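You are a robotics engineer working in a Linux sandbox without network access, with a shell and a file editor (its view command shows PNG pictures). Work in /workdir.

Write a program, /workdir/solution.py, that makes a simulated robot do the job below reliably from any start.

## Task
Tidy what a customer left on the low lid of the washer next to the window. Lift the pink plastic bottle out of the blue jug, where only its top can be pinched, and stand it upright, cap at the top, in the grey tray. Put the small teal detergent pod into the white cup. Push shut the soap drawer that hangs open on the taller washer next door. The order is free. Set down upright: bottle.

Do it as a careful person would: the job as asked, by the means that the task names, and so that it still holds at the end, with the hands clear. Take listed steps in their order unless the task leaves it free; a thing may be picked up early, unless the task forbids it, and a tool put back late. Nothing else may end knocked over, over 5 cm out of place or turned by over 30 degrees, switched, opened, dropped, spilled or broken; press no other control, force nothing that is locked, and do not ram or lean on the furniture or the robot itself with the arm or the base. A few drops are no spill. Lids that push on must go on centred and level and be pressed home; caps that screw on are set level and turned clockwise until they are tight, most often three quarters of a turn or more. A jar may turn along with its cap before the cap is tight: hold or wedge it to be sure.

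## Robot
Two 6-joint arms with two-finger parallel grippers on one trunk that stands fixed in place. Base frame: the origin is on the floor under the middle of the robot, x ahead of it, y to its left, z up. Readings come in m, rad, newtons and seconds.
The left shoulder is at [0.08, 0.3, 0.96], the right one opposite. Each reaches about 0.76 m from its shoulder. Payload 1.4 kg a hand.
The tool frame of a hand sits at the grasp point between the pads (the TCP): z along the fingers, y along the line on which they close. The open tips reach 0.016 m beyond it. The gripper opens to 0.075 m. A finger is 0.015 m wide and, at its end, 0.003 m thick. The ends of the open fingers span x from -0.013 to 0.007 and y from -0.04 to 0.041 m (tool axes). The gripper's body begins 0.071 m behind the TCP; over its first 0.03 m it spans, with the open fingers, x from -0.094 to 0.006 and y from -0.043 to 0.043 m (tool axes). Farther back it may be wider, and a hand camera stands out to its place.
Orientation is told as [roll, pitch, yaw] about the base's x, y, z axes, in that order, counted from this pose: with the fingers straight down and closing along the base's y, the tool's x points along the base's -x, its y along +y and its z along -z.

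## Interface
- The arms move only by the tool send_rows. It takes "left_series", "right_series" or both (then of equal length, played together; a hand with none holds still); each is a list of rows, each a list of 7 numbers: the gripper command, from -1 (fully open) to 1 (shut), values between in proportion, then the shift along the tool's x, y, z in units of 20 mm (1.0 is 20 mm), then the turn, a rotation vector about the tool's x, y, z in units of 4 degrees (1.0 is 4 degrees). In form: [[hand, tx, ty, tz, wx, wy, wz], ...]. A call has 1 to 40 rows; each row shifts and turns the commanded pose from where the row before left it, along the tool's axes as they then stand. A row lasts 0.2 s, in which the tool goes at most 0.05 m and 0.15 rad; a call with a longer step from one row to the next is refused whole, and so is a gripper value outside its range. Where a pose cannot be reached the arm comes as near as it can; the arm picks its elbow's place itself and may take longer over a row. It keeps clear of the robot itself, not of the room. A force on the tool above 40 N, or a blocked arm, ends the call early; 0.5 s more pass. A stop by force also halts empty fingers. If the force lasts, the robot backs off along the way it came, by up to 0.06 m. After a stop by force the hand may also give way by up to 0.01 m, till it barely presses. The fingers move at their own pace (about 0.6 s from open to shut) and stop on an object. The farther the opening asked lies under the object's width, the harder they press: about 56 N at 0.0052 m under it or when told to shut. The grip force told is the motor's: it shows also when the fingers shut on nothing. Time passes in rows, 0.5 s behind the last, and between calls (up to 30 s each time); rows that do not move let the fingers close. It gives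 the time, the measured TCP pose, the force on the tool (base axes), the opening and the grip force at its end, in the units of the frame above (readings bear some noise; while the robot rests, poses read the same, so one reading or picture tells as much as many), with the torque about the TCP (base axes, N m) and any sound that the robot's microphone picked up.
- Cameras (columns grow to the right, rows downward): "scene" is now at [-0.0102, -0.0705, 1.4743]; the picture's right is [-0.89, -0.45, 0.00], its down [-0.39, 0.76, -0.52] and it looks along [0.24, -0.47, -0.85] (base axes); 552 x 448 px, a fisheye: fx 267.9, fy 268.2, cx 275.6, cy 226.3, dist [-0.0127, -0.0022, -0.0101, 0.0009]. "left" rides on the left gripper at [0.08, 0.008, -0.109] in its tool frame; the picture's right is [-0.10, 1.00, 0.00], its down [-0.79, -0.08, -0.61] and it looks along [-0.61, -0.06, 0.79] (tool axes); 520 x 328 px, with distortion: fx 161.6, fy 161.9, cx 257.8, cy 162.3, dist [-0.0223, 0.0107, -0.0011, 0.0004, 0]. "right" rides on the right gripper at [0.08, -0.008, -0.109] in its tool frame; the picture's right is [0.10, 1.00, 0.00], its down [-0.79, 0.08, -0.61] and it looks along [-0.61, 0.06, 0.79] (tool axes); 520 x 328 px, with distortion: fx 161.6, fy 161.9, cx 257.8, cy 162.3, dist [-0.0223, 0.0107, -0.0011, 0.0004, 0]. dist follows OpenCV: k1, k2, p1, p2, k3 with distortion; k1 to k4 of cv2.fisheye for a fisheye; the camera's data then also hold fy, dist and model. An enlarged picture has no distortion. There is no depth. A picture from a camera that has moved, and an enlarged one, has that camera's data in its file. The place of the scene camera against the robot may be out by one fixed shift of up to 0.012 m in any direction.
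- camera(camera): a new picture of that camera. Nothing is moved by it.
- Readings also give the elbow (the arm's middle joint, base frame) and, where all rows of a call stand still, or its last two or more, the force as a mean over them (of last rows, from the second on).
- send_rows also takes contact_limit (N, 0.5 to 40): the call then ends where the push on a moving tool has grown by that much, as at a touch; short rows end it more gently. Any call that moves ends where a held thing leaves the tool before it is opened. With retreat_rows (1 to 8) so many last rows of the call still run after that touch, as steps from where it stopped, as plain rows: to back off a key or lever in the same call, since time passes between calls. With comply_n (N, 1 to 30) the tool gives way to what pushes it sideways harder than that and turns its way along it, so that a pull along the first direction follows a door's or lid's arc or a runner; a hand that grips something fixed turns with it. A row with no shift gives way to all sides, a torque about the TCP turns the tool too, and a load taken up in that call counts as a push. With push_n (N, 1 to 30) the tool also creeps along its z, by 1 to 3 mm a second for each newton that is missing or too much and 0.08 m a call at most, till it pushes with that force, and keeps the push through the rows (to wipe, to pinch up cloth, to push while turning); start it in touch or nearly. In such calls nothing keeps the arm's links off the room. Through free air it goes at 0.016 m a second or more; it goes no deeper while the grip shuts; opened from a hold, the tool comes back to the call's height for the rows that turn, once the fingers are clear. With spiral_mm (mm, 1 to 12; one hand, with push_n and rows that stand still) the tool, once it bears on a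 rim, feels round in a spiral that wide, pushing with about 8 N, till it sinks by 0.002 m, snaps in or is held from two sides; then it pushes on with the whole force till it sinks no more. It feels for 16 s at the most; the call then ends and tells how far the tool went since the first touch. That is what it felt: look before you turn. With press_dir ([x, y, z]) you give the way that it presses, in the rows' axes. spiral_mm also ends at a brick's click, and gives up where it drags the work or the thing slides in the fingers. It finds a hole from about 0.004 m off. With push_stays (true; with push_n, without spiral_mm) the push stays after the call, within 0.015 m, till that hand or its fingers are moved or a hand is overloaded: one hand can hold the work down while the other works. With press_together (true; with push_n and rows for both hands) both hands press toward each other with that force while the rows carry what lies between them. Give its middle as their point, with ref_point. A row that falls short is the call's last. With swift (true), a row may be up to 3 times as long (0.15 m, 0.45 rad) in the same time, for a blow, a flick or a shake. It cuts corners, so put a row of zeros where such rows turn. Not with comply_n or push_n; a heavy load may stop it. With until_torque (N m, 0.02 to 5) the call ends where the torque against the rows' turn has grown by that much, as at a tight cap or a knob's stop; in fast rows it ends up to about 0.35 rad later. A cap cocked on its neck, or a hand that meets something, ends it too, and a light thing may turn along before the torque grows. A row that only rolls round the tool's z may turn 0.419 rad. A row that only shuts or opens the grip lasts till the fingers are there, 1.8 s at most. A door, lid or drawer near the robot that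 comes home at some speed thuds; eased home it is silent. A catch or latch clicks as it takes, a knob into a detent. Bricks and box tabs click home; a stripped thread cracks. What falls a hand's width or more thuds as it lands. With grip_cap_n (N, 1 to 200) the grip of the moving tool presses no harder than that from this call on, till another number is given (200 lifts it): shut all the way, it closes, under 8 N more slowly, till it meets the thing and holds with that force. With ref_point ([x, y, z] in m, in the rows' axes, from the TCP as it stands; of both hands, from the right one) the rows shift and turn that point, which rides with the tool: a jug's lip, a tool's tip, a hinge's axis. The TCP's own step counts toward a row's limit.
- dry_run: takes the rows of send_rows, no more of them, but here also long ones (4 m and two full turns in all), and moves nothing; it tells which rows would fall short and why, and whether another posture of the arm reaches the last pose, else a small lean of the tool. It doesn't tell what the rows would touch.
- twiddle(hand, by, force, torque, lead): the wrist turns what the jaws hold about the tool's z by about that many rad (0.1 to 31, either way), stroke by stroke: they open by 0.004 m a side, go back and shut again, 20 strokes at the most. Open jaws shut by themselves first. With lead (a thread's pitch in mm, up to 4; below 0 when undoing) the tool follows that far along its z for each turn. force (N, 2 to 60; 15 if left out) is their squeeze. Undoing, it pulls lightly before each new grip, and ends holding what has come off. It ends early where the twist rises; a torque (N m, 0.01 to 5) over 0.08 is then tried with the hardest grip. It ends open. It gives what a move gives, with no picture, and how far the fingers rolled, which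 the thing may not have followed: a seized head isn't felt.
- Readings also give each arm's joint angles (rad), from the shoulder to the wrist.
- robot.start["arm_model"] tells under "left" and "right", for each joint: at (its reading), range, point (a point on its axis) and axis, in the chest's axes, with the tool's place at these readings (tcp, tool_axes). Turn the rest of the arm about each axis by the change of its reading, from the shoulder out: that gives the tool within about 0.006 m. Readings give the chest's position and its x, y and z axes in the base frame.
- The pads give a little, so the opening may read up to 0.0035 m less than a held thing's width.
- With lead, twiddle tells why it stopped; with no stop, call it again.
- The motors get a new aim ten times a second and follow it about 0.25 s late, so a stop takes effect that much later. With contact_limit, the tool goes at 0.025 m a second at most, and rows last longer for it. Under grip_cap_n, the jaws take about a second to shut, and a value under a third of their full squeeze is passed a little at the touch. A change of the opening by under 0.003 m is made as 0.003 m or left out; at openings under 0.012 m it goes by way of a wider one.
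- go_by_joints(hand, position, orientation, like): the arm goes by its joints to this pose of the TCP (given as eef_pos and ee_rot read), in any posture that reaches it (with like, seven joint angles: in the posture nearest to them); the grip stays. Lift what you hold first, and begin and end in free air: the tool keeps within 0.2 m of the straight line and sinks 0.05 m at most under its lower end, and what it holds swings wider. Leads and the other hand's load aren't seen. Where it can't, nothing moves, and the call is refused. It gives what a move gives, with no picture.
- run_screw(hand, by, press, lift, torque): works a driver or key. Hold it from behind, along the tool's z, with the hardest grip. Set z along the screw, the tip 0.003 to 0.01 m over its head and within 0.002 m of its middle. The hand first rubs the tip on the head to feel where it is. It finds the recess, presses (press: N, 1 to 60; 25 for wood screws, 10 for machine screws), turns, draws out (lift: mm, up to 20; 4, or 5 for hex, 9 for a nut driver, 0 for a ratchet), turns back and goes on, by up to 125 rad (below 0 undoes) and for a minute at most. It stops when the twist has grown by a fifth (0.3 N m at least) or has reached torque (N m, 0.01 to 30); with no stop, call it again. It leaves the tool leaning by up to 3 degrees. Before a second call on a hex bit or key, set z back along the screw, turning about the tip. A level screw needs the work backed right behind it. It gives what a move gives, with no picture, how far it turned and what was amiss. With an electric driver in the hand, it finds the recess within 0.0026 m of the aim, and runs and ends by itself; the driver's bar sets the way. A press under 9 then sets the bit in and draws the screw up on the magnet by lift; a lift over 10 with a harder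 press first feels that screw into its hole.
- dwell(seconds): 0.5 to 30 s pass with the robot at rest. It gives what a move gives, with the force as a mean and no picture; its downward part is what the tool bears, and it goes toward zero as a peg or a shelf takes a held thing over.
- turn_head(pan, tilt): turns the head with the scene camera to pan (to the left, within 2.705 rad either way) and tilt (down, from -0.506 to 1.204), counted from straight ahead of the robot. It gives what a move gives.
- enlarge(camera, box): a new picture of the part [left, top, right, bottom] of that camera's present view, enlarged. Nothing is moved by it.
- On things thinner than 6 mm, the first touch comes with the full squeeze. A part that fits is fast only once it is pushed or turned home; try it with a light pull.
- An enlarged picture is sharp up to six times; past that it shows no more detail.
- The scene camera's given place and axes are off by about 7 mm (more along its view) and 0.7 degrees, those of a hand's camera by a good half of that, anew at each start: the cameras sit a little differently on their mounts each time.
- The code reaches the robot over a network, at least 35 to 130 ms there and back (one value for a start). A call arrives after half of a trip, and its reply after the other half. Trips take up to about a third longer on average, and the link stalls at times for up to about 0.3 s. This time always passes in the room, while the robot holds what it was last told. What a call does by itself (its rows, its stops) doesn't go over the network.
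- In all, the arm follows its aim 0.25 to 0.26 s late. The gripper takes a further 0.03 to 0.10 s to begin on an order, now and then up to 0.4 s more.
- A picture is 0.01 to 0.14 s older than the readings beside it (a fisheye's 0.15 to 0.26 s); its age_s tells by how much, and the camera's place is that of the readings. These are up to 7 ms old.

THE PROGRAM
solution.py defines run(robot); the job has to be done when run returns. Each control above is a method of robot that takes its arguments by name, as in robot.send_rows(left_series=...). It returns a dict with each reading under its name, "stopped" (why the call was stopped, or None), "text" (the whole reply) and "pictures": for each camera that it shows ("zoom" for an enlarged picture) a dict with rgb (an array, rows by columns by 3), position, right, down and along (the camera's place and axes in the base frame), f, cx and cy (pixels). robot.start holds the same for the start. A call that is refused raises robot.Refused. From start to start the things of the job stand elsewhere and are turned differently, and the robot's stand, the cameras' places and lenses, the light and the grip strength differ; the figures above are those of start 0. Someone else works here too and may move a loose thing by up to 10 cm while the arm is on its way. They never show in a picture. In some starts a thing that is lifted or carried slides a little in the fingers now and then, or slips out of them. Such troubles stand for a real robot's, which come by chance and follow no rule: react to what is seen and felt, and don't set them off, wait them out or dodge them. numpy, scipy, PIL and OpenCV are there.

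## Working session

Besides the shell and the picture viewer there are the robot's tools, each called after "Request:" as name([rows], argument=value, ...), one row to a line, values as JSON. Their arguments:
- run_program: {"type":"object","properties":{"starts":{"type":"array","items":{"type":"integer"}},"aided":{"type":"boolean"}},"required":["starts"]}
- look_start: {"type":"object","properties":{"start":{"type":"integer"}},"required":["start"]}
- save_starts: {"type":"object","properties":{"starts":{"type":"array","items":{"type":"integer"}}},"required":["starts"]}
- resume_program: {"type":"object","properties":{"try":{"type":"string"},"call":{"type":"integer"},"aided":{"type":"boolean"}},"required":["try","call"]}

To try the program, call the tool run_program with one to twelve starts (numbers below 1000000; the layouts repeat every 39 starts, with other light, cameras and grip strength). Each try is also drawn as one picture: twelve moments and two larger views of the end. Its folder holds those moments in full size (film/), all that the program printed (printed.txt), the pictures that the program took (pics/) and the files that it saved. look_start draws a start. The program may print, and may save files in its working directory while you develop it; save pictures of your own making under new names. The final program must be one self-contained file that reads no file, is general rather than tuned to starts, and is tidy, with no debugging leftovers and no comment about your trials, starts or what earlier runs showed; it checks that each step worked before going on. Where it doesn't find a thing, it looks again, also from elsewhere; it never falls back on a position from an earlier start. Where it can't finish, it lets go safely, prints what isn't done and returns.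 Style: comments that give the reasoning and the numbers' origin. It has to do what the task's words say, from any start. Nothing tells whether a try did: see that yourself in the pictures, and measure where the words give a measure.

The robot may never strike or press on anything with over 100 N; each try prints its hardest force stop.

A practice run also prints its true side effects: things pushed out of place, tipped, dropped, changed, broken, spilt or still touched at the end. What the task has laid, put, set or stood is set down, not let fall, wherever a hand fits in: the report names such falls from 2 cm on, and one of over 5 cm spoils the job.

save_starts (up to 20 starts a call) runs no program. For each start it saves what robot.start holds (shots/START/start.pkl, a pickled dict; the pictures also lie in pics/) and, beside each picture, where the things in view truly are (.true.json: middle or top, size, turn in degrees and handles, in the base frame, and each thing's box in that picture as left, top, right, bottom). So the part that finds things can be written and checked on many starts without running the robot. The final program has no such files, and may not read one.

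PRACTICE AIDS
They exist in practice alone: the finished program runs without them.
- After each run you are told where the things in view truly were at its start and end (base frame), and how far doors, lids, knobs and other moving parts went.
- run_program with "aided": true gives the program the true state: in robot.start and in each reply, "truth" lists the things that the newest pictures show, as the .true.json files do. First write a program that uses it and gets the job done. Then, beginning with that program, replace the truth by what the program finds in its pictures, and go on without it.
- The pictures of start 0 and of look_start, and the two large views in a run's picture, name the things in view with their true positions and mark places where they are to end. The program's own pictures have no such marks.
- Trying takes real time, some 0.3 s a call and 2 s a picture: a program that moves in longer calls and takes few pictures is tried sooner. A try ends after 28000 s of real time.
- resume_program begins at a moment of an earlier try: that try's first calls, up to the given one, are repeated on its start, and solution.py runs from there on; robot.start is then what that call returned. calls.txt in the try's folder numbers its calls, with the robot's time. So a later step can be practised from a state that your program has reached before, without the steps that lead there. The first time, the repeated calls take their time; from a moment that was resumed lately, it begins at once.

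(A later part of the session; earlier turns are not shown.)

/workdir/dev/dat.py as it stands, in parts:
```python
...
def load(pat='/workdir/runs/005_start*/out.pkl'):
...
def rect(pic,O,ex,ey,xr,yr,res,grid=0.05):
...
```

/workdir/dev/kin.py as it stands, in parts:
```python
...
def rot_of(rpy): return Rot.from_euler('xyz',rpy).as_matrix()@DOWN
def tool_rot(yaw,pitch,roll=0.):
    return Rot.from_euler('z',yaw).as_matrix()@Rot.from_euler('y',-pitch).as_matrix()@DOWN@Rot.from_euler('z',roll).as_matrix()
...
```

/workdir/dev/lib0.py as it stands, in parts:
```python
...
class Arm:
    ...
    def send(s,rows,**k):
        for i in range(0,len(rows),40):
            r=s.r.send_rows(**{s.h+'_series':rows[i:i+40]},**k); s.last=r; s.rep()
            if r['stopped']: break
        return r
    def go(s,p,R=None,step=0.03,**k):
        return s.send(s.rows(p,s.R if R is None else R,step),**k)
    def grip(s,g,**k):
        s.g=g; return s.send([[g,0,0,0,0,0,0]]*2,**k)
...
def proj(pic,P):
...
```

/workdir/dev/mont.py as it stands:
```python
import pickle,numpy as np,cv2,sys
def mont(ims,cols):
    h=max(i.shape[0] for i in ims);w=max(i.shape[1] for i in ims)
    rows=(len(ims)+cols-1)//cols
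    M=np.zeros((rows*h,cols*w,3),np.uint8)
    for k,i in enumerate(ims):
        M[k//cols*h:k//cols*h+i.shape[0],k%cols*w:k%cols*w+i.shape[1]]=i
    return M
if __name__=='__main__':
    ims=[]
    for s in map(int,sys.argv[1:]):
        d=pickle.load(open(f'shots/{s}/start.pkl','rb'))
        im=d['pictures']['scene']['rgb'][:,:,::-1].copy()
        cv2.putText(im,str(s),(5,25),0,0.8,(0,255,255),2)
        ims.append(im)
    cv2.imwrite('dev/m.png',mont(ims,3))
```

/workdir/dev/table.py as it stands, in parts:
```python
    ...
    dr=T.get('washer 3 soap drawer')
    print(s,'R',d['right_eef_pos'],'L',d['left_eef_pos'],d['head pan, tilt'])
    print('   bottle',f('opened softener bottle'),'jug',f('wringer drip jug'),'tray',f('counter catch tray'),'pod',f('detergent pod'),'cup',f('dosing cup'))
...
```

View /workdir/dev/m.png

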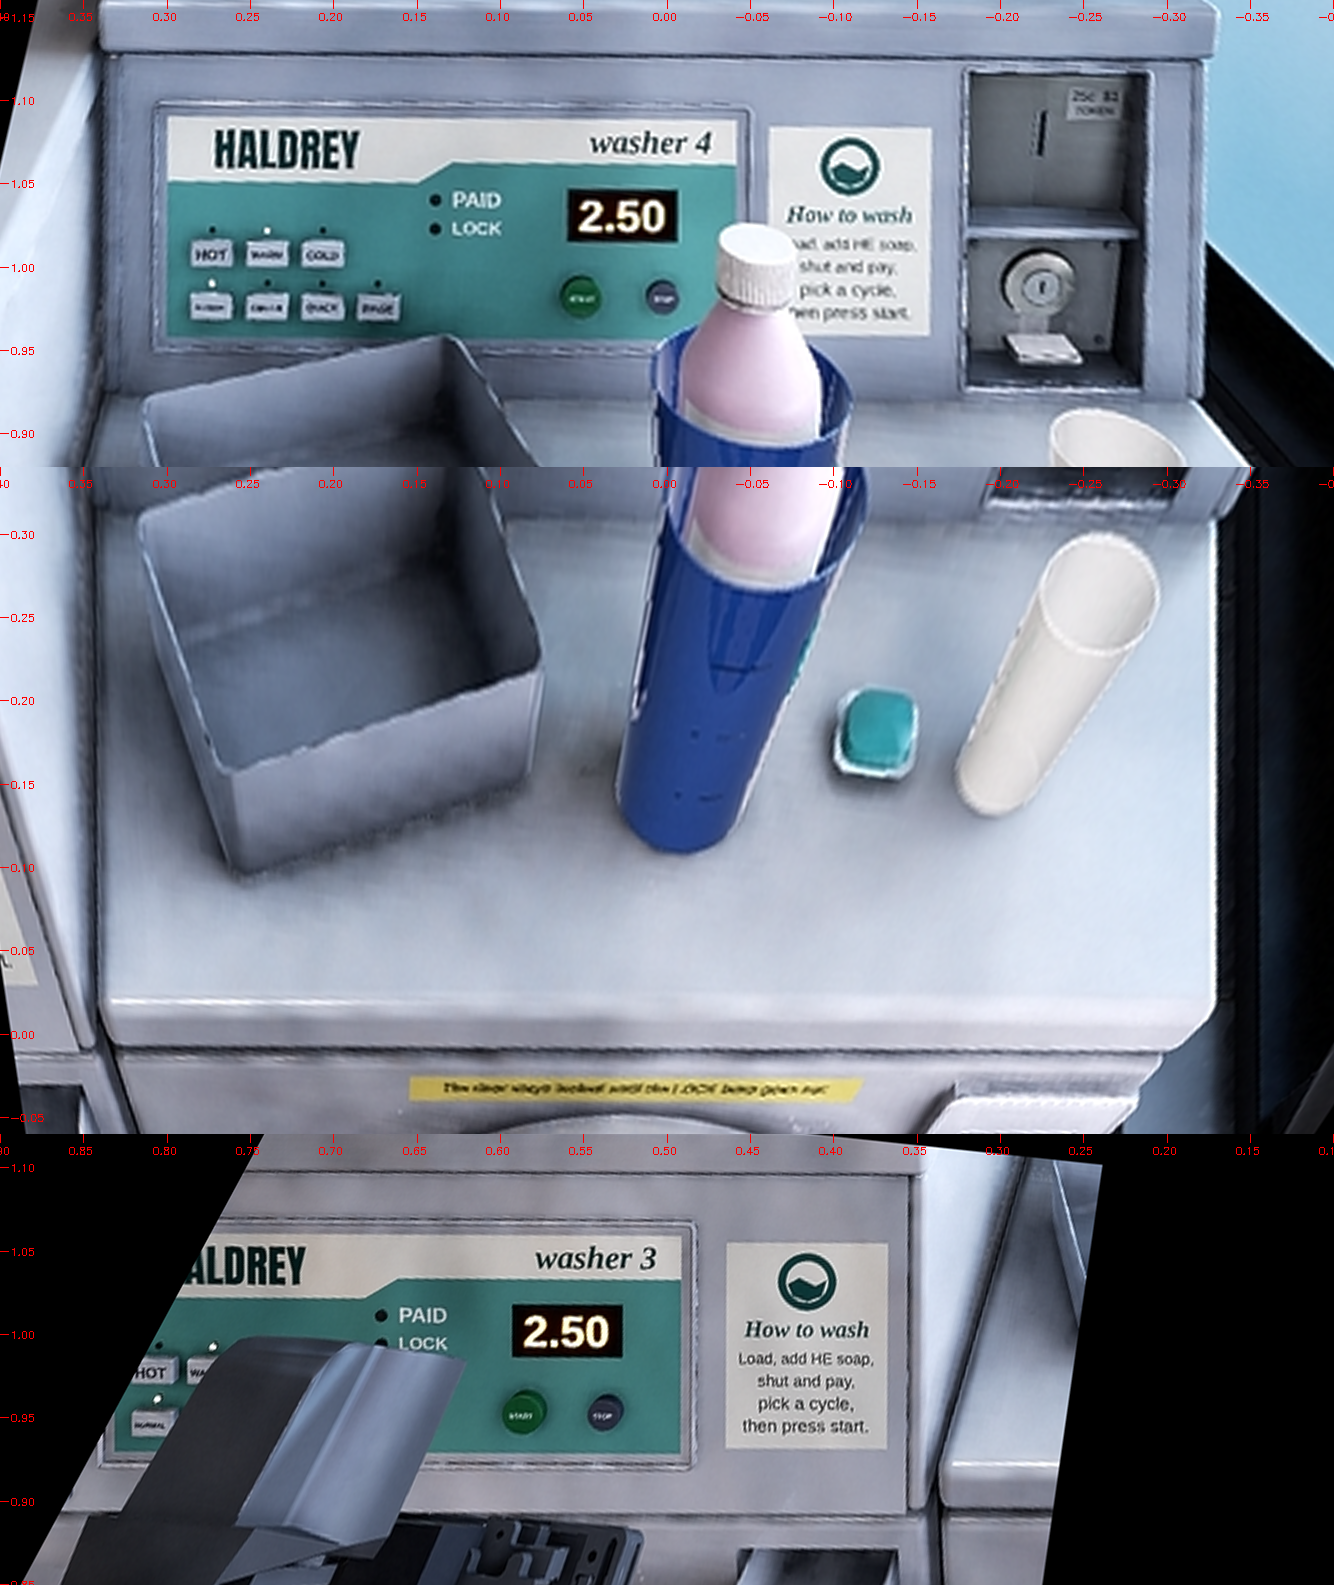

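```bash
cd /workdir/dev; cat > vis0.py <<'E'
import numpy as np, cv2
from scipy.spatial.transform import Rotation as Rot
X,Y,Z=np.eye(3)
def unit(v): return v/np.maximum(np.linalg.norm(v,axis=-1,keepdims=True),1e-9)
class View:
    def __init__(s,pic):
        s.img=pic['rgb'].astype(np.float32); s.pos=np.array(pic['position'],float)
        s.axes=Rot.from_matrix(np.column_stack([pic[k] for k in('right','down','along')])).as_matrix()
        s.f=np.array([pic['f'],pic.get('fy',pic['f'])]); s.c=np.array([pic['cx'],pic['cy']]); s.model=pic.get('model'); s.dist=pic.get('dist'); s.mask=None
    def moved(s,x):
        import copy; v=copy.copy(s); v.pos=s.pos+x[:3]; v.axes=Rot.from_rotvec(x[3:6]).as_matrix()@s.axes; return v
    def project(s,P):
        Q=(P-s.pos)@s.axes; z=Q[...,2:]; xy=Q[...,:2]; d=s.dist
        if s.model=='fisheye':
            r=np.linalg.norm(xy,axis=-1,keepdims=True)+1e-9; t=np.arctan2(r,z); t2=np.minimum(t,1.3)**2
            ab=xy/r*t*(1+t2*(d[0]+t2*(d[1]+t2*(d[2]+t2*d[3]))))
        else:
            ab=xy/np.maximum(z,1e-3)
            if s.model:
                r2=np.minimum((ab**2).sum(-1,keepdims=True),5); p=np.array([d[3],d[2]])
                ab=ab*(1+r2*(d[0]+r2*(d[1]+r2*d[4]))+2*(ab@p)[...,None])+r2*p
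        return s.c+s.f*ab
    def sample(s,uv,img=None):
        img=s.img if img is None else img
        sh=uv.shape[:-1]; m=np.clip(uv,-1e4,1e4).reshape(-1,2).astype(np.float32); n=len(m); pad=-n%1000
        m=np.pad(m,((0,pad),(0,0))).reshape(-1,1000,2)
        o=cv2.remap(img,m,None,cv2.INTER_LINEAR,borderMode=cv2.BORDER_REPLICATE)
        return o.reshape(n+pad,-1)[:n].reshape(*sh,-1)
    def inside(s,uv,m=2):
        h,w=s.img.shape[:2]; ok=(uv[...,0]>m)&(uv[...,0]<w-1-m)&(uv[...,1]>m)&(uv[...,1]<h-1-m)
        if s.mask is not None: ok&=s.sample(uv,s.mask)[...,0]<0.5
        return ok
# edges: rows of [point(3), tangent(3), outward(3), contrast(3)]
def pack(P,T,O,C): return np.concatenate(np.broadcast_arrays(P,T,O,np.array(C,float)),-1)
def line(a,b,out,C,n):
    t=((np.arange(n)+.5)/n)[:,None]; a=np.array(a,float); b=np.array(b,float)
    return pack(a+t*(b-a),unit(b-a),np.array(out,float),C)
def arc(c,r,a0,a1,C,n,e1=X,e2=Y):
    t=(a0+(np.arange(n)+.5)/n*(a1-a0))[:,None]; o=np.cos(t)*e1+np.sin(t)*e2
    return pack(c+r*o,np.cos(t)*e2-np.sin(t)*e1,o,C)
def flanks(c,r0,z0,r1,z1,eye,C,n):
    d=eye-c; az=np.arctan2(d[1],d[0]); k=(r1-r0)/(z1-z0)
    h=np.arccos(np.clip((r0+k*(d[2]-z0))/np.hypot(d[0],d[1]),-1,1)); E=[]
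    for a in(az-h,az+h):
        o=np.array([np.cos(a),np.sin(a),0]); E.append(line(c+r0*o+z0*Z,c+r1*o+z1*Z,o,C,n))
    return np.vstack(E)
def normals(v,E):
    uv=v.project(E[...,:3]); t=unit(v.project(E[...,:3]+1e-3*E[...,3:6])-uv); n=t[...,::-1]*[1,-1]
    o=v.project(E[...,:3]+1e-3*E[...,6:9])-uv
    return uv,n*np.sign((n*o).sum(-1,keepdims=True))
def response(a,b,C):
    d=(b-a)/(0.5*(a+b).mean(-1,keepdims=True)+25); m=np.linalg.norm(d,axis=-1)
    cn=np.linalg.norm(C,axis=-1); s=(d*C).sum(-1)/np.maximum(cn,1e-9)
    return np.where(cn>0,s*np.abs(s)/(m+1e-6),m)
def match(v,E,R):
    uv,n=normals(v,E); offs=np.arange(-R-1.5,R+1.6,0.5); t=n[:,::-1]*[1,-1]
    p=sum(v.sample(uv[:,None]+offs[None,:,None]*n[:,None]+k*t[:,None]) for k in(-1,0,1))/3
    r=response(p[:,:-4],p[:,4:],E[:,None,9:]); o=offs[2:-2]
    peak=(r[:,1:-1]>=r[:,:-2])&(r[:,1:-1]>=r[:,2:])
    i=np.argmax(np.where(peak,np.tanh(r[:,1:-1]/0.4),-1)*(1-0.4*(o[1:-1]/R)**2),1)+1; k=np.arange(len(E))
    a,b,c=r[k,i-1],r[k,i],r[k,i+1]; d=o[i]+0.25*(a-c)/np.minimum(a-2*b+c,-1e-6)
    w=np.clip((b-0.02)/0.12,0,1)*peak[k,i-1]*v.inside(uv)
    return uv+np.clip(d,-R-1,R+1)[:,None]*n,n,w
def score(v,E,gap,img):
    uv,n=normals(v,E)
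    r=response(v.sample(uv-gap*n,img),v.sample(uv+gap*n,img),E[...,9:])
    return (np.tanh(r/0.3)*v.inside(uv)).mean(-1)
def fit(scene,x0,sigma,radii,xs=None):
    """scene(x) -> list of (view, edges)"""
    x0=np.array(x0,float); x=x0.copy() if xs is None else np.array(xs,float); sigma=np.array(sigma,float)
    for R in radii:
        M=[match(v,E,R) for v,E in scene(x)]; tg,n,w0=(np.concatenate(k) for k in zip(*M))
        res=lambda x:((np.concatenate([v.project(E[:,:3]) for v,E in scene(x)])-tg)*n).sum(1)
        r0=res(x); J=np.column_stack([(res(x+1e-5*e)-r0)/1e-5 for e in np.eye(len(x))]); dx=np.zeros(len(x))
        for sc in np.geomspace(R,max(0.6,R/4),6):
            r=r0+J@dx; w=w0/(1+(r/sc)**2)**2
            H=J.T@(J*w[:,None])+np.diag(sigma**-2.); dx-=np.linalg.solve(H,J.T@(w*r)+(x+dx-x0)/sigma**2)
        x+=dx
    r=r0+J@dx
    return x,w0*(abs(r)<1.0),np.sqrt(np.diag(np.linalg.inv(H))),r
TEAL,WHITE,GREY,BLACK,YELLOW,BLUE,PINK=map(np.array,([60,135,130],[210,208,205],[150,152,165],[20,15,15],[200,185,90],[35,65,150],[215,190,210]))
G0=dict(pu=0.2925,slope=0.162,pl=0.301,pr=-0.040,pb=0.946,pt=1.078,w1=1.040,w2=1.051,wa=0.152,wb=0.130,dl=0.061,dr=-0.004,db=1.003,dt=1.035,
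 su=0.002,sl=-0.058,sr=-0.157,sb=0.947,st=1.072,lv=-0.108,lz=1.048,lr=0.018,yu=0.005,yl=0.14,yr=-0.14,yb=0.826,yt=0.846,ku=0.005,
 jr0=0.040,jr1=0.047,cr0=0.0235,cr1=0.030,capr=0.018,br0=0.031,br1=0.0175,
 cl=-0.18,cr=-0.286,ct=1.104,cu=0.002,trx=0.075,try_=0.095,tbx=0.072,tby=0.092)
def washer(G):
    def P(v,z,du=0): return np.array([G['pu']+du+G['slope']*(z-0.964),v,z])
    up=unit(np.array([G['slope'],0,1])); g=lambda *k:[G[i] for i in k]
    pl,pr,pb,pt,w1,w2,wa,wb=g('pl','pr','pb','pt','w1','w2','wa','wb')
    def box(f,l,r,b,t,C,nh,nv,up=up): return [line(f(l,b),f(r,b),-up,C,nh),line(f(l,t),f(r,t),up,C,nh),line(f(l,b),f(l,t),Y,C,nv),line(f(r,b),f(r,t),-Y,C,nv)]
    E=[line(P(pl,pb),P(pr,pb),-up,GREY-TEAL,24),line(P(pl,pb),P(pl,w1),Y,GREY-TEAL,10),line(P(pr,pb),P(pr,w2),-Y,GREY-TEAL,10),
       line(P(pl,w1),P(wa,w1),up,WHITE-TEAL,12),line(P(wa,w1),P(wb,w2),up,WHITE-TEAL,3),line(P(wb,w2),P(pr,w2),up,WHITE-TEAL,14),
       line(P(pl,pt),P(pr,pt),up,GREY-WHITE,24),line(P(pl,w1),P(pl,pt),Y,GREY-WHITE,3),line(P(pr,w2),P(pr,pt),-Y,GREY-WHITE,3)]
    E+=box(P,*g('dl','dr','db','dt'),TEAL-BLACK,6,4)
    S=lambda v,z:P(v,z,G['su'])
    E+=box(S,*g('sl','sr','sb','st'),GREY-WHITE,8,10)
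    E.append(arc(S(G['lv'],G['lz']),G['lr'],0,2*np.pi,WHITE-TEAL,10,Y,up))
    for v,z in [(0.2751-.0338*i,0.964) for i in range(4)]+[(0.2751-.0338*i,0.996) for i in range(3)]:
        pass
    E=np.vstack(E); E3=E.copy(); E3[:,:3]+=[-0.2902,0.5492,-0.037]
    Yl=np.vstack(box(lambda v,z:np.array([G['yu'],v,z]),*g('yl','yr','yb','yt'),GREY-YELLOW,16,2,Z)); Y3=Yl.copy(); Y3[:,1]+=0.69
    return np.vstack([E,E3,Yl,Y3])
def near(c,eye): return np.arctan2(eye[1]-c[1],eye[0]-c[0])
def jug(G,c,eye):
    a=near(c,eye); return np.vstack([flanks(c,G['jr0'],0,G['jr1'],0.13,eye,GREY-BLUE,12),arc(c,G['jr0'],a-1.2,a+1.2,GREY-BLUE,12)])
def bottle(G,c,eye):
    a=near(c,eye); top=eye[2]>c[2]+0.205; b=a+np.pi*top
    E=arc(c+0.205*Z,G['capr'],b-1.1,b+1.1,[0,0,0],8); E[:,6:9]=Z
    return np.vstack([flanks(c,G['br0'],0.140,G['br1'],0.172,eye,[0,0,0],8),flanks(c,G['capr'],0.185,G['capr'],0.203,eye,[0,0,0],5),E])
def cup(G,c,eye):
    a=near(c,eye); return np.vstack([flanks(c,G['cr0'],0,G['cr1'],0.085,eye,[0,0,0],10),arc(c,G['cr0'],a-1.2,a+1.2,[0,0,0],8),arc(c+0.085*Z,G['cr1'],a+np.pi-1.3,a+np.pi+1.3,[0,0,0],12)])
def tray(G,c,yaw,eye):
    e=[np.array([np.cos(yaw),np.sin(yaw),0]),np.array([-np.sin(yaw),np.cos(yaw),0])]; h=[G['trx'],G['try_']]; b=[G['tbx'],G['tby']]; E=[]
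    for i in(0,1):
        for s in(-1,1):
            o=s*e[i]; l=(h[1-i]-0.014)*e[1-i]; E.append(line(c+o*h[i]+0.06*Z-l,c+o*h[i]+0.06*Z+l,o,[0,0,0],12))
            L=line(c+o*b[i]-l,c+o*b[i]+l,o,[0,0,0],8)
            if (eye-c)@o>h[i]+0.05: E.append(L)
    return np.vstack(E)
def hidden(E,eye,c,r,z0,z1):
    d=E[:,:3]-eye; t=np.clip(((c-eye)[:2]*d[:,:2]).sum(1)/(d[:,:2]**2).sum(1),0,1); q=eye+t[:,None]*d
    slack=r*abs(d[:,2])/np.hypot(d[:,0],d[:,1])
    return (np.linalg.norm(q[:,:2]-c[:2],axis=1)<r)&(q[:,2]<z1+slack)&(t<1)
def draw(v,E,ok,sc=1):
    im=cv2.resize(v.img[:,:,::-1].astype(np.uint8),None,fx=sc,fy=sc,interpolation=cv2.INTER_CUBIC)
    for p,o in zip(v.project(E[:,:3]),ok):
        if np.all(abs(p)<2000): cv2.circle(im,tuple(int(round(8*(sc*(k+.5)-.5))) for k in p),10,(0,255,0) if o>0.3 else (0,0,255),-1,cv2.LINE_AA,3)
    return im
E
cat > t2.py <<'E'
from dat import *
from vis0 import *
import itertools
D=load(); G=dict(G0); ims=[]; POSE={}
def things(G,d,eye):
    W=d['W']; f=lambda n:np.r_[W[n][:2],0.905]; yaw=np.radians(d['T']['tray']['yaw'])-np.arctan2(d['Rw'][1,0],d['Rw'][0,0])
    return [jug(G,f('bottle'),eye),bottle(G,f('bottle'),eye),cup(G,f('cup'),eye),tray(G,f('tray'),yaw,eye)]
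def gripmask(v,zoom):
    # rough gripper outline in undistorted normalised coordinates
    poly=np.array([[-.27,-.15],[-.24,.38],[.24,.38],[.25,-.11],[.3,-.11],[.78,.42],[.55,.8],[.4,1.2],[-.5,1.2],[-.65,.75],[-.88,.44],[-.32,-.15]])
    m=np.zeros(v.img.shape[:2],np.float32); cv2.fillPoly(m,[np.int32(v.c+v.f*poly)],1); return m
def allE(G,d,v,eye0):
    return np.vstack([washer(G)]+things(G,d,eye0))
def vis(G,d,v):
    E=allE(G,d,v,v.pos); n=len(washer(G)); W=d['W']; ok=np.ones(len(E),bool)
    ok[:n]&=~hidden(E[:n],v.pos,W['bottle'],0.05,0,1.05)&~hidden(E[:n],v.pos,W['bottle'],0.025,0,1.11)&~hidden(E[:n],v.pos,W['cup'],0.033,0,0.99)
    ok&=((E[:,:3]-v.pos)@v.axes[:,2]>0.03); ok[:n]&=(v.pos[0]<E[:n,0]-0.06)
    return ok
if __name__=='__main__':
  for s,d in D.items():
    for tag,pic in d['pics'].items():
        if tag in('scene','lidL','lidR','drawer') or 'z_' in tag: continue
        v=View(pic); hand='_' in tag
        if hand: v.mask=gripmask(v,0); v.mask=v.mask[:,:] if 'right' in tag else np.ascontiguousarray(v.mask[:,::-1])
        ok=vis(G,d,v); E=allE(G,d,v,v.pos)[ok]; Ew=washer(G)[ok[:len(washer(G))]]
        img=cv2.GaussianBlur(v.img,(0,0),1.5); best=(-1,None)
        rs=np.radians(np.arange(-8,8.1,0.8)) if hand else np.radians(np.arange(-2,2.1,0.25))
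        for a,b,c in itertools.product(rs,rs,np.radians([-6,-3,0,3,6] if hand else [0])):
            x=np.r_[0,0,0,v.axes@[a,b,c]]; sc=score(v.moved(x),Ew,2,img)
            if sc>best[0]: best=(sc,x)
        x,w,sd,r=fit(lambda x:[(v.moved(x),E)],np.zeros(6),[.02]*3+[.1]*3,(6,4,3,2,2),best[1])
        POSE[s,tag]=x
        print(s,tag,round(best[0],2),(x[:3]*1000).round(1),np.degrees(x[3:]).round(2),'in',int(w.sum()),(sd[:3]*1000).round(1))
        if s in(11,4) : ims.append(draw(v.moved(x),E,w))
  pickle.dump(POSE,open('pose.pkl','wb'))
  cv2.imwrite('m.png',mont(ims[:9],3))
E
time python3 t2.py
```

```text
0 lid 0.28 [-7.4 -4.  -7.8] [ 0.18 -0.5  -0.  ] in 194 [1.6 2.4 2.6]
0 bottle_right 0.54 [4.8 2.3 4.4] [ 0.48  0.54 -1.59] in 94 [1.  0.7 1.3]
0 cup_right 0.22 [ -4.1 -10.5 -24.5] [1.39 3.91 5.14] in 26 [1.1 1.8 6.5]
0 pod_right 0.18 [ 5.7 -7.8 -4.6] [-0.43  0.4   0.24] in 83 [0.5 0.9 1.3]
0 tray_right 0.26 [ 21.7 -22.5   5.5] [0.2  0.08 1.98] in 151 [1.6 1.9 0.8]
11 lid 0.38 [-13.6 -17.3 -11.4] [ 0.49 -0.28  1.06] in 223 [1.8 2.7 3.2]
11 bottle_right 0.15 [-7.6  0.7  1.5] [-1.69 -1.99 -0.39] in 117 [1.5 0.6 1.2]
11 cup_right 0.67 [5.6 6.  5.2] [-2.11 -0.6   1.65] in 125 [0.6 2.1 1.1]
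11 pod_right 0.16 [ -1.2 -14.6   0.9] [-0.76 -1.2   4.3 ] in 151 [0.6 1.2 1. ]
11 tray_left 0.46 [ -3.  -11.8   2.5] [1.77 1.54 2.84] in 146 [1.  1.7 1.7]
33 lid 0.22 [ -2.  -24.6 -39.9] [ 1.67 -0.86  0.76] in 246 [1.4 2.7 2.9]
33 bottle_right 0.4 [-1.2 -1.6 -2.1] [-0.76  0.64  0.19] in 114 [0.7 0.7 1.6]
33 cup_right 0.2 [11.9 -9.6 -6.9] [ 0.23 -0.02  3.42] in 187 [1.1 0.8 0.8]
33 pod_right 0.34 [-1.2  0.8 -2.7] [0.07 0.2  0.38] in 313 [0.7 0.7 1.1]
33 tray_left 0.37 [  4.4 -16.   -8.1] [3.31 0.8  1.92] in 129 [1.1 1.4 1.9]
4 lid 0.22 [  5.1 -35.  -15.5] [ 1.33 -0.23  2.25] in 214 [1.4 2.9 2.6]
4 bottle_right 0.23 [-11.1  -4.2  -0.5] [-3.58 -0.39 -1.03] in 125 [1.2 0.6 1. ]
4 cup_right 0.18 [-10.4  -2.4   0.7] [-3.72  0.08  0.29] in 186 [1.  0.7 0.9]
4 pod_right 0.16 [-10.7  -3.4   5.8] [-3.71  0.12  1.89] in 156 [0.9 0.5 0.9]
4 tray_left 0.57 [-12.   -0.7   5.8] [ 6.26 -3.46  1.5 ] in 151 [1.4 2.  1.4]
real	0m22.327s
user	0m22.119s
sys	0m0.224s
```

View /workdir/dev/m.png

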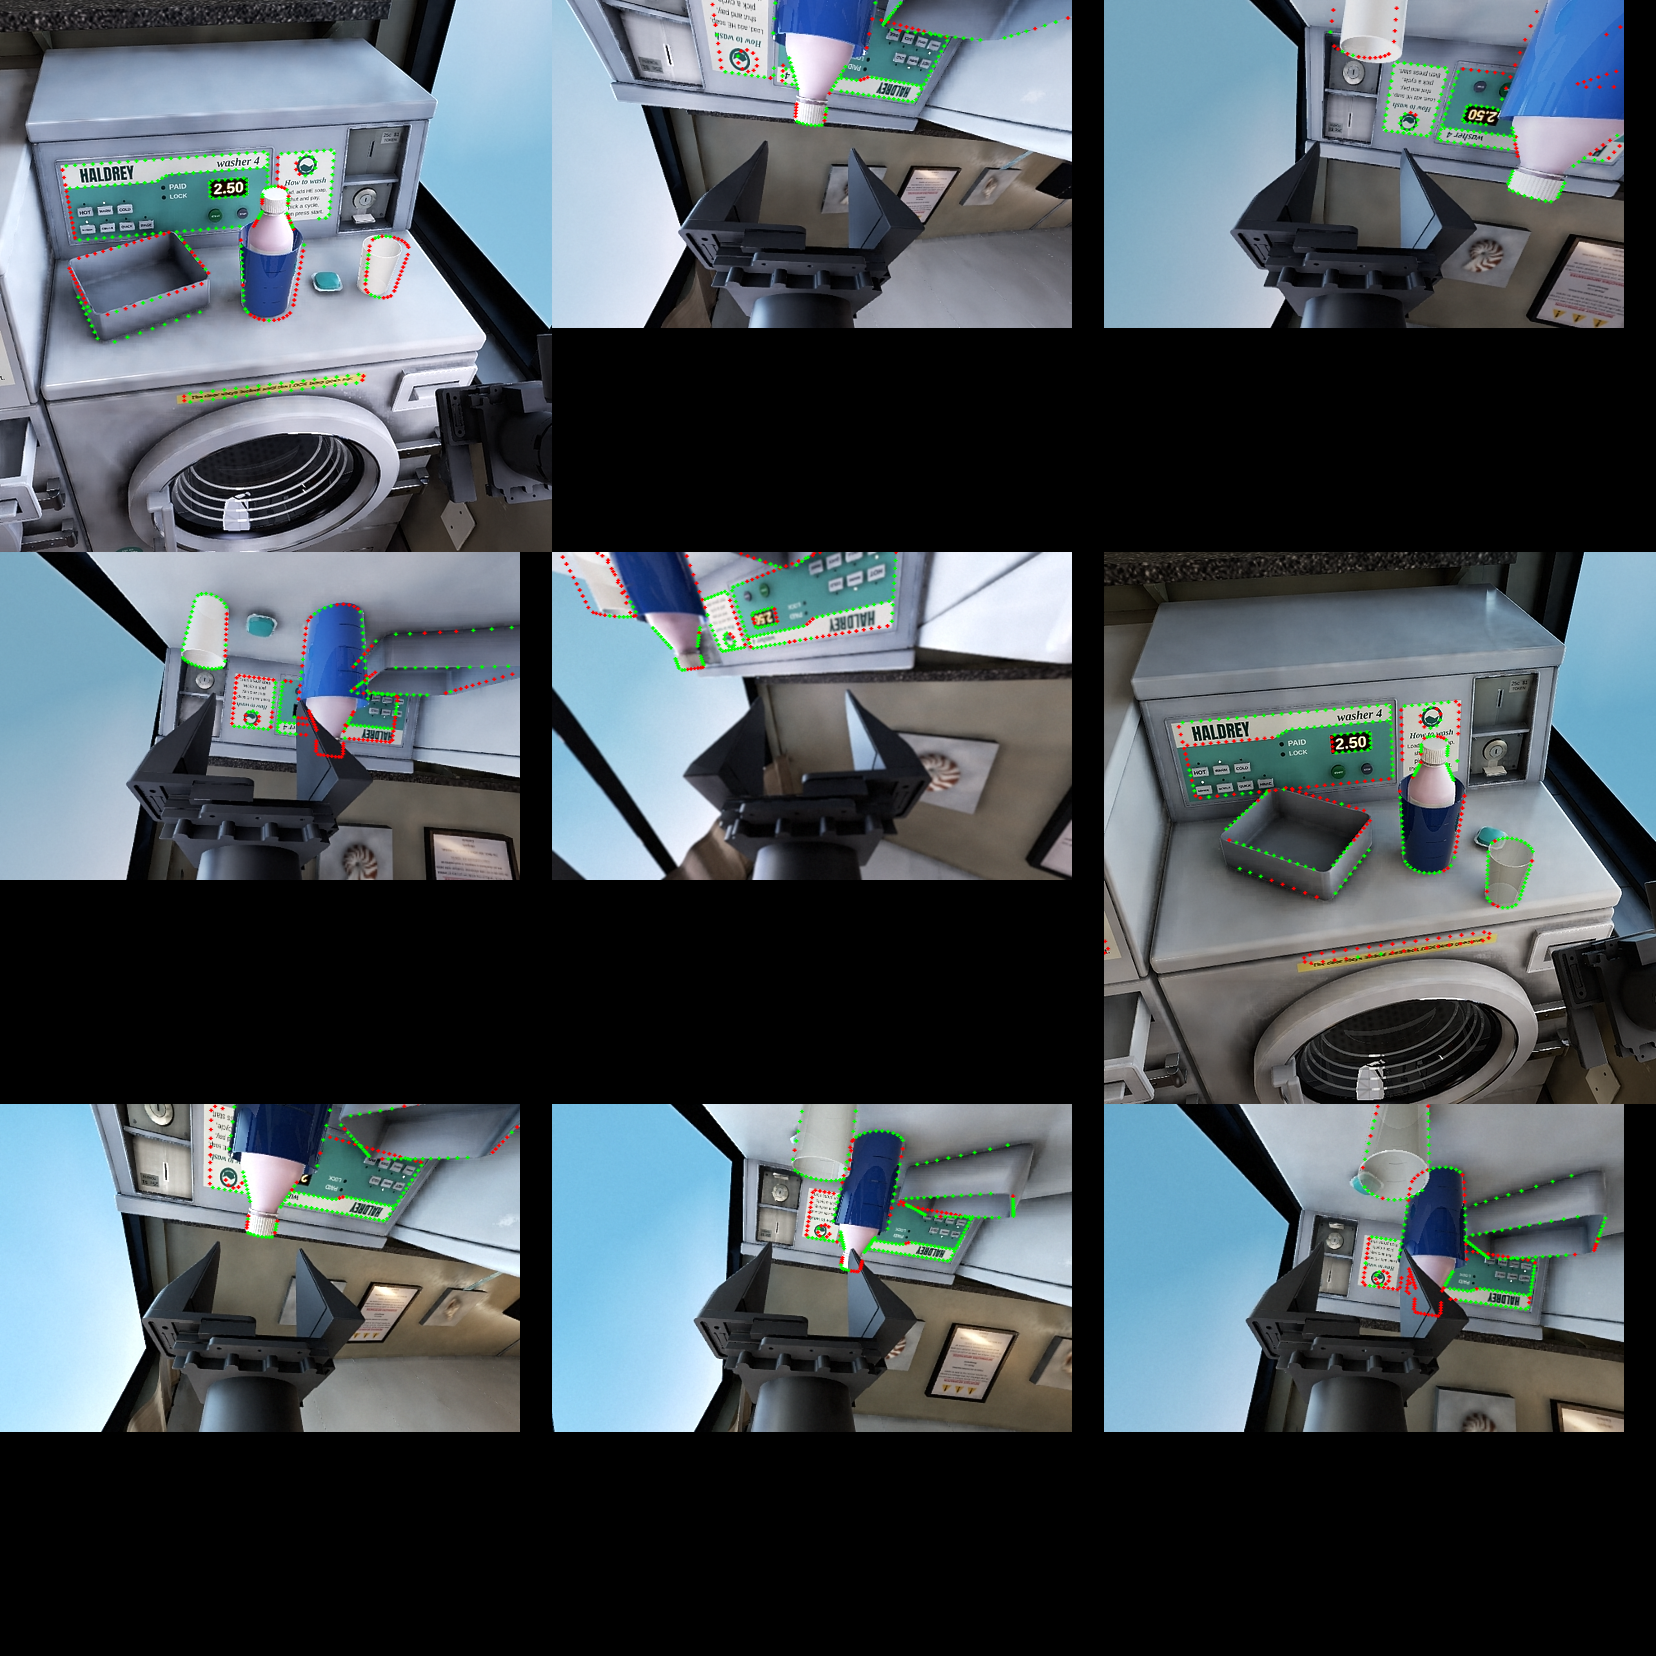

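```bash
cd /workdir/dev; cat > ba.py <<'E'
from t2 import *
import t2,vis0
G=dict(G0); G.update(yz=0,kw=0.013,kh=0.008,kf=0.2868,capt=0.205,yl=0.145,yr=-0.145,yb=0.822,yt=0.842,jr0=0.037)
del G['yz']
for k in('ku','cl','cr','ct','cu'): G.pop(k)
def keys(G):
    up=unit(np.array([0.162,0,1])); E=[]
    for v,z in [(0.2751-.034*i,0.9645) for i in range(4)]+[(0.2751-.034*i,0.9965) for i in range(3)]:
        c=np.array([0.2868+0.162*(z-0.9645),v,z]); w,h=G['kw']*Y,G['kh']*up
        E+=[line(c-h*.7+w,c+h*.7+w,Y,TEAL-GREY,2),line(c-h*.7-w,c+h*.7-w,-Y,TEAL-GREY,2)]
    return np.vstack(E)
POSE=pickle.load(open('pose.pkl','rb')); groups=[]
for s,d in D.items():
    tags=[['lid','lidL','lidR','drawer']]+[[t,t.replace('_','z_')] for t in d['pics'] if '_' in t and 'z_' not in t]
    for tg in tags:
        vs=[View(d['pics'][t]) for t in tg]
        for v,t in zip(vs,tg):
            if '_' in t:
                v.mask=gripmask(v,0)
                if 'left' in t: v.mask=np.zeros_like(v.mask); v.mask[int(v.c[1]-0.15*v.f[1]):]=1
        x=POSE[s,tg[0]].copy()
        if tg[0]=='lid':
            x=fit(lambda x:[(vs[0].moved(x),washer(G))],np.zeros(6),[.012]*3+[.012]*3,(12,8,6,4))[0]
        groups.append(dict(s=s,tag=tg[0],vs=vs,x=x,d=d,sig=np.array([.012]*3+[.012]*3) if tg[0]=='lid' else np.array([.012]*3+[.06]*3)))
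names=list(G); g0=np.array([G[k] for k in names]); g=g0.copy(); gs=np.array([0.02 if k=='slope' else 0.01 for k in names])
def model(g,gr):
    GG=dict(zip(names,g)); E=np.vstack([allE(GG,gr['d'],None,gr['eye']),keys(GG)]); return E
for it,R in enumerate((6,6,5,4,4,3,3,2,2,2,2)):
    n=len(g)+6*len(groups); Js=[];rs=[];ws=[]
    for i,gr in enumerate(groups):
        v0=gr['vs'][0].moved(gr['x']); gr['eye']=v0.pos; E=model(g,gr); ok=vis(dict(zip(names,g)),gr['d'],v0); ok=np.r_[ok,np.ones(len(E)-len(ok),bool)]
        dE=[(model(g+1e-5*e,gr)[ok,:3]) for e in np.eye(len(g))]; E=E[ok]; gr['E']=E; gr['w']=[]
        for v in gr['vs']:
            vm=v.moved(gr['x']); k=1.5 if v.f[0]>800 or 300<v.f[0]<400 else 1
            tg,nn,w=match(vm,E,R*k); f=lambda vv,P:((vv.project(P)-tg)*nn).sum(1)/k; r=f(vm,E[:,:3]); r=np.where(w>0,r,0)
            J=np.zeros((len(E),n))
            for j,P in enumerate(dE): J[:,j]=(f(vm,P)-f(vm,E[:,:3]))/1e-5
            for j,e in enumerate(np.eye(6)): J[:,len(g)+6*i+j]=(f(v.moved(gr['x']+1e-5*e),E[:,:3])-f(vm,E[:,:3]))/1e-5
            m=w>0; Js.append(J[m]); rs.append(r[m]); ws.append(w[m]); gr['w'].append(w*(abs(r)<1))
    J=np.vstack(Js); r0=np.concatenate(rs); w0=np.concatenate(ws)
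    x=np.r_[g-g0,np.concatenate([gr['x'] for gr in groups])]; sig=np.r_[gs,np.concatenate([gr['sig'] for gr in groups])]; dx=np.zeros(n)
    for sc in np.geomspace(R,max(.6,R/3),5):
        r=r0+J@dx; w=w0/(1+(r/sc)**2)**2; H=J.T@(J*w[:,None])+np.diag(sig**-2.); dx-=np.linalg.solve(H,J.T@(w*r)+(x+dx)/sig**2)
    g+=dx[:len(g)]
    for i,gr in enumerate(groups): gr['x']=gr['x']+dx[len(g)+6*i:][:6]
    print(it,len(r),np.median(abs(r)).round(3),(abs(r)<1).mean().round(3))
sd=np.sqrt(np.diag(np.linalg.inv(H)))
print({k:(round(float(a),4)) for k,a,b in zip(names,g,sd)})
ims=[]
for gr in groups:
    print(gr['s'],gr['tag'],(gr['x'][:3]*1000).round(1),np.degrees(gr['x'][3:]).round(2),[int(w.sum()) for w in gr['w']])
    if gr['s']==11 and gr['tag']=='lid': ims+=[draw(v.moved(gr['x']),gr['E'],w) for v,w in list(zip(gr['vs'],gr['w']))[:3]]
pickle.dump((dict(zip(names,g)),{(gr['s'],gr['tag']):gr['x'] for gr in groups}),open('ba.pkl','wb'))
cv2.imwrite('m.png',mont(ims,3))
E
time python3 ba.py
```

```text
0 9328 0.465 0.689
1 9508 0.371 0.754
2 9505 0.292 0.815
3 9452 0.264 0.85
4 9444 0.262 0.854
5 9367 0.248 0.873
6 9367 0.246 0.875
7 9200 0.217 0.904
8 9172 0.213 0.907
9 9180 0.21 0.905
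10 9189 0.21 0.905
{'pu': 0.2908, 'slope': 0.1605, 'pl': 0.3031, 'pr': -0.0467, 'pb': 0.9433, 'pt': 1.0791, 'w1': 1.039, 'w2': 1.0515, 'wa': 0.1492, 'wb': 0.1282, 'dl': 0.0569, 'dr': -0.0104, 'db': 1.0038, 'dt': 1.0357, 'su': 0.0007, 'sl': -0.0667, 'sr': -0.1669, 'sb': 0.9464, 'st': 1.0748, 'lv': -0.1169, 'lz': 1.0506, 'lr': 0.0178, 'yu': -0.008, 'yl': 0.1518, 'yr': -0.148, 'yb': 0.8303, 'yt': 0.8501, 'jr0': 0.0385, 'jr1': 0.0457, 'cr0': 0.0249, 'cr1': 0.0309, 'capr': 0.0185, 'br0': 0.0323, 'br1': 0.0161, 'trx': 0.0739, 'try_': 0.0927, 'tbx': 0.0755, 'tby': 0.0924, 'kw': 0.0133, 'kh': 0.008, 'kf': 0.2868, 'capt': 0.205}
0 lid [-9.9 -0.6 -3.6] [-0.06 -0.33  0.03] [311, 195, 135, 165]
0 bottle_right [4.6 0.2 3.9] [ 0.04  0.32 -1.02] [140, 77]
0 cup_right [ -5.6  12.5 -11.7] [-0.17  5.13  0.2 ] [29, 10]
0 pod_right [ 5.3 -4.1 -2.3] [-0.45  0.68 -0.48] [107, 62]
0 tray_right [2.6 3.6 4.3] [-0.44 -0.32 -1.52] [212, 102]
11 lid [-23.9   5.2   2.9] [-0.47  0.22 -0.1 ] [338, 245, 157, 121]
11 bottle_right [-3.5 -1.3  2.3] [-2.02 -2.14  0.46] [181, 131]
11 cup_right [-3.1 -1.4 -0.2] [-2.19 -1.61  1.22] [161, 106]
11 pod_right [-4.4 -1.8 -1.4] [-1.83 -1.93  1.78] [255, 203]
11 tray_left [ 3.9  6.9 -1.5] [0.93 1.43 0.28] [234, 133]
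33 lid [-45.9   0.1 -18.9] [ 1.15 -1.83 -0.23] [134, 55, 60, 79]
33 bottle_right [ 0.1 -4.3 -3.1] [-0.9   0.32  0.96] [180, 111]
33 cup_right [-0.8 -2.1 -1.7] [-0.11  0.4   1.12] [244, 177]
33 pod_right [-0.9 -1.9 -1.9] [0.11 0.32 0.75] [439, 247]
33 tray_left [ 2.4 -6.1 -1. ] [2.93 1.95 0.82] [166, 110]
4 lid [ 10.3  -3.4 -14. ] [ 0.32 -0.02  0.14] [365, 205, 143, 152]
4 bottle_right [-9.5 -6.2 -0.5] [-3.89 -0.64 -0.41] [182, 118]
4 cup_right [-9.6 -3.8 -0.2] [-3.93 -0.28  0.62] [236, 159]
4 pod_right [-8.8 -2.3  3.9] [-3.7  -0.11  2.15] [214, 125]
4 tray_left [ 0.6  8.6 -0.9] [ 5.2  -4.01 -1.  ] [192, 135]
real	0m30.606s
user	0m32.158s
sys	0m0.448s
```

View /workdir/dev/m.png

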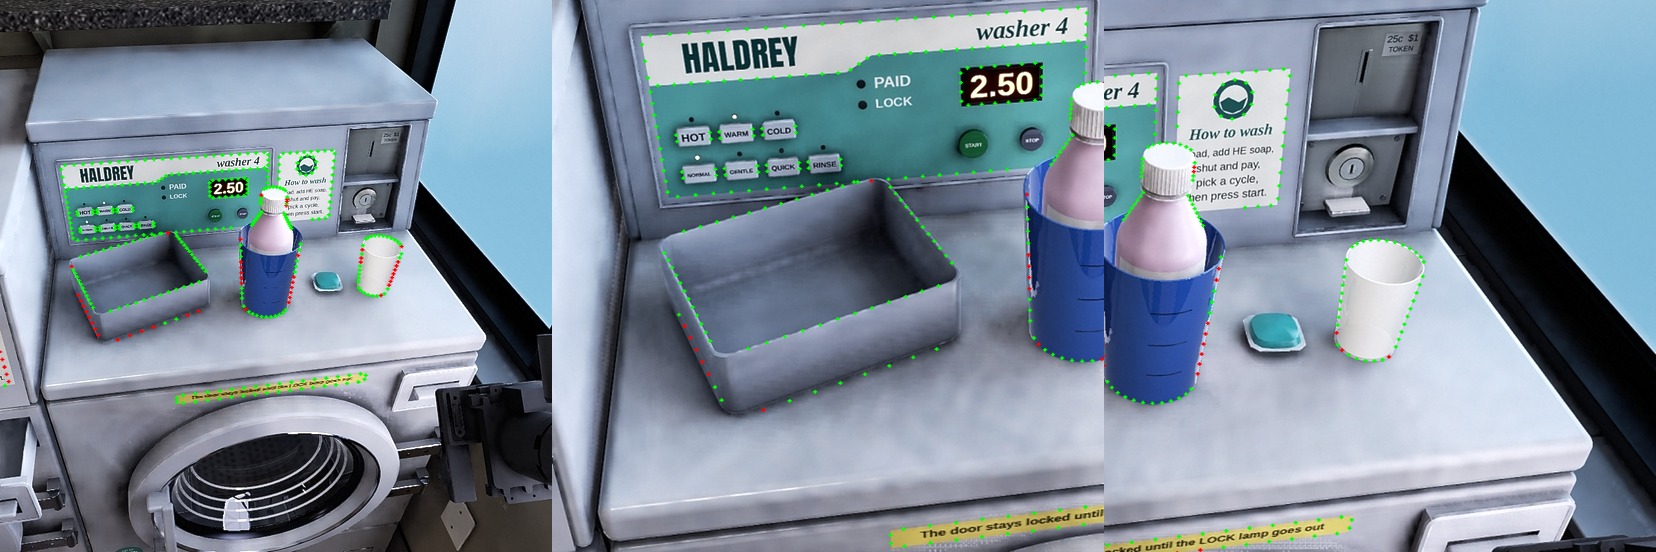

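```bash
cd /workdir; sed -i "s/r=s.r.send_rows(\*\*{s.h+'_series':rows\[i:i+40\]},\*\*k); s.last=r; s.rep()/r=s.r.send_rows(**{s.h+'_series':rows[i:i+40]},**k); s.last=r/" dev/lib0.py; cat > solution.py <<'E'
import sys; sys.path.insert(0,'/workdir/dev')
from lib0 import *
def run(robot):
    A={h:Arm(robot,h) for h in('left','right')}; out={}
    R=A['right']; L=A['left']
    L.go([0.28,0.3,1.0],tool_rot(0,0.7)); R.go([0.28,-0.3,1.0],tool_rot(0,0.7))
    R.go([0.40,-0.2,1.12],tool_rot(0.3,0.6))
    for g in(-1,0,1):
        R.grip(g); R.grip(g); r=robot.enlarge(camera='right',box=[110,100,410,290]); out['g%d'%g]=(r['pictures']['zoom'],R.last)
    R.grip(-1)
    robot.turn_head(pan=-0.1,tilt=0.85)
    for tag,p,rot in(('side',[0.36,0.05,1.17],tool_rot(1.45,1.57,0.8)),('top',[0.36,0.05,1.17],tool_rot(1.45,1.57,-0.75))):
        R.go([0.38,-0.05,1.17],tool_rot(0.9,1.4)); R.go(p,rot); R.grip(-1)
        pic=robot.camera(camera='scene')['pictures']['scene']; c=proj(pic,R.p-0.09*R.R[:,2]-0.01*R.R[:,0])[0]; w=90
        r=robot.enlarge(camera='scene',box=[int(c[0]-w),int(c[1]-w),int(c[0]+w),int(c[1]+w)]); out[tag]=(r['pictures']['zoom'],R.last)
    pickle.dump(out,open('out.pkl','wb'))
E
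```

```text
(no output)
```

Request:
run_program(starts=[33], aided=true)

```text
start 33: the program ran to its end; ended at 28 s after 24 calls; force stops 0; side effects: none; picture: runs/006_start33/film.png
truly, at the start (base frame, m): opened softener bottle middle [0.76, 0.012, 1.008], turned -84.0 degrees; counter catch tray middle [0.706, 0.177, 0.935], turned 110.0 degrees; detergent pod middle [0.615, -0.069, 0.914], turned 112.0 degrees; dosing cup middle [0.659, -0.227, 0.948], turned 29.0 degrees; washer 3 soap drawer middle [0.489, 0.321, 0.794], slid to 0.1 (shut 0.0, open 0.15); washer 3 stop key middle [0.526, 0.453, 0.934], slid to -0.0 (shut 0.0, open 0.003); washer 3 start key middle [0.52, 0.503, 0.934], slid to -0.0 (shut 0.0, open 0.003); washer 4 soap drawer middle [0.666, -0.354, 0.794], slid to 0.0 (shut 0.0, open 0.15); washer 4 door middle [0.587, -0.091, 0.572], turned to 0.0 degrees (shut 0.0, open 92.0); washer 3 door middle [0.51, 0.595, 0.572], turned to 0.0 degrees (shut 0.0, open 112.0)
truly, at the end (base frame, m): opened softener bottle middle [0.76, 0.012, 1.008], turned -84.0 degrees; counter catch tray middle [0.706, 0.177, 0.935], turned 110.0 degrees; detergent pod middle [0.615, -0.069, 0.914], turned 112.0 degrees; dosing cup middle [0.659, -0.227, 0.948], turned 29.0 degrees; washer 3 soap drawer middle [0.489, 0.321, 0.794], slid to 0.1 (shut 0.0, open 0.15); washer 3 stop key middle [0.526, 0.453, 0.934], slid to -0.0 (shut 0.0, open 0.003); washer 3 start key middle [0.52, 0.503, 0.934], slid to -0.0 (shut 0.0, open 0.003); lid middle [0.76, 0.012, 1.099], turned -84.0 degrees
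truly, parts that move: washer 3 soap drawer slides from 0 (shut) to 150 (open) mm: 100 at the start, 100 to 100 on the way, 100 at the end; washer 3 stop key slides from 0 (shut) to 3 (open) mm: -0 at the start, -0 to -0 on the way, -0 at the end; washer 3 start key slides from 0 (shut) to 3 (open) mm: -0 at the start, -0 to -0 on the way, -0 at the end; washer 4 soap drawer slides from 0 (shut) to 150 (open) mm: 0 at the start, 0 to 0 on the way, 0 at the end; washer 4 door turns from 0 (shut) to 92 (open) degrees: 0 at the start, 0 to 0 on the way, 0 at the end; washer 3 door turns from 0 (shut) to 112 (open) degrees: 0 at the start, 0 to 0 on the way, 0 at the end
```

```bash
cd /workdir/dev; cat > t3.py <<'E'
from dat import *
from vis0 import *
from kin import rot_of
o=pickle.load(open('../runs/006_start33/out.pkl','rb')); ims=[]
for k in('g-1','g0','g1'):
    p,r=o[k]; print(k,p['f'],p['cx'],p['cy'],p['rgb'].shape,r['right_grip_width'])
    im=np.uint8(255*(p['rgb'][:,:,::-1]/255.)**0.6).copy()
    for x in range(0,520,50): cv2.putText(im,str(x),(x,10),0,.3,(0,0,255)); cv2.line(im,(x,0),(x,5),(0,0,255))
    for y in range(50,330,50): cv2.putText(im,str(y),(6,y),0,.3,(0,0,255)); cv2.line(im,(0,y),(5,y),(0,0,255))
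    ims.append(im)
top=np.hstack(ims); ims=[]
for k in('side','top'):
    p,r=o[k]; R=rot_of(r['right_ee_rot']); t=np.array(r['right_eef_pos']); print(k,R.T@(p['position']-t))
    if k=='side': im=rect(p,t,R[:,2],R[:,0],(0.04,-0.27),(-0.14,0.13),0.0004,0.02)
    else: im=rect(p,t-0.044*R[:,0],R[:,2],R[:,1],(0.04,-0.27),(0.135,-0.135),0.0004,0.02)
    ims.append(np.uint8(255*(im/255.)**0.6))
b=mont(ims,2); cv2.imwrite('m.png',np.vstack([top[:,:b.shape[1]],b]))
E
python3 t3.py
```

```text
g-1 275.6 256.4 106.8 (327, 520, 3) 0.0751
g0 275.6 256.4 106.8 (327, 520, 3) 0.038
g1 275.6 256.4 106.8 (327, 520, 3) 0.0
side [-0.0046  0.4396 -0.0961]
top [-0.4418  0.0089 -0.0963]
```

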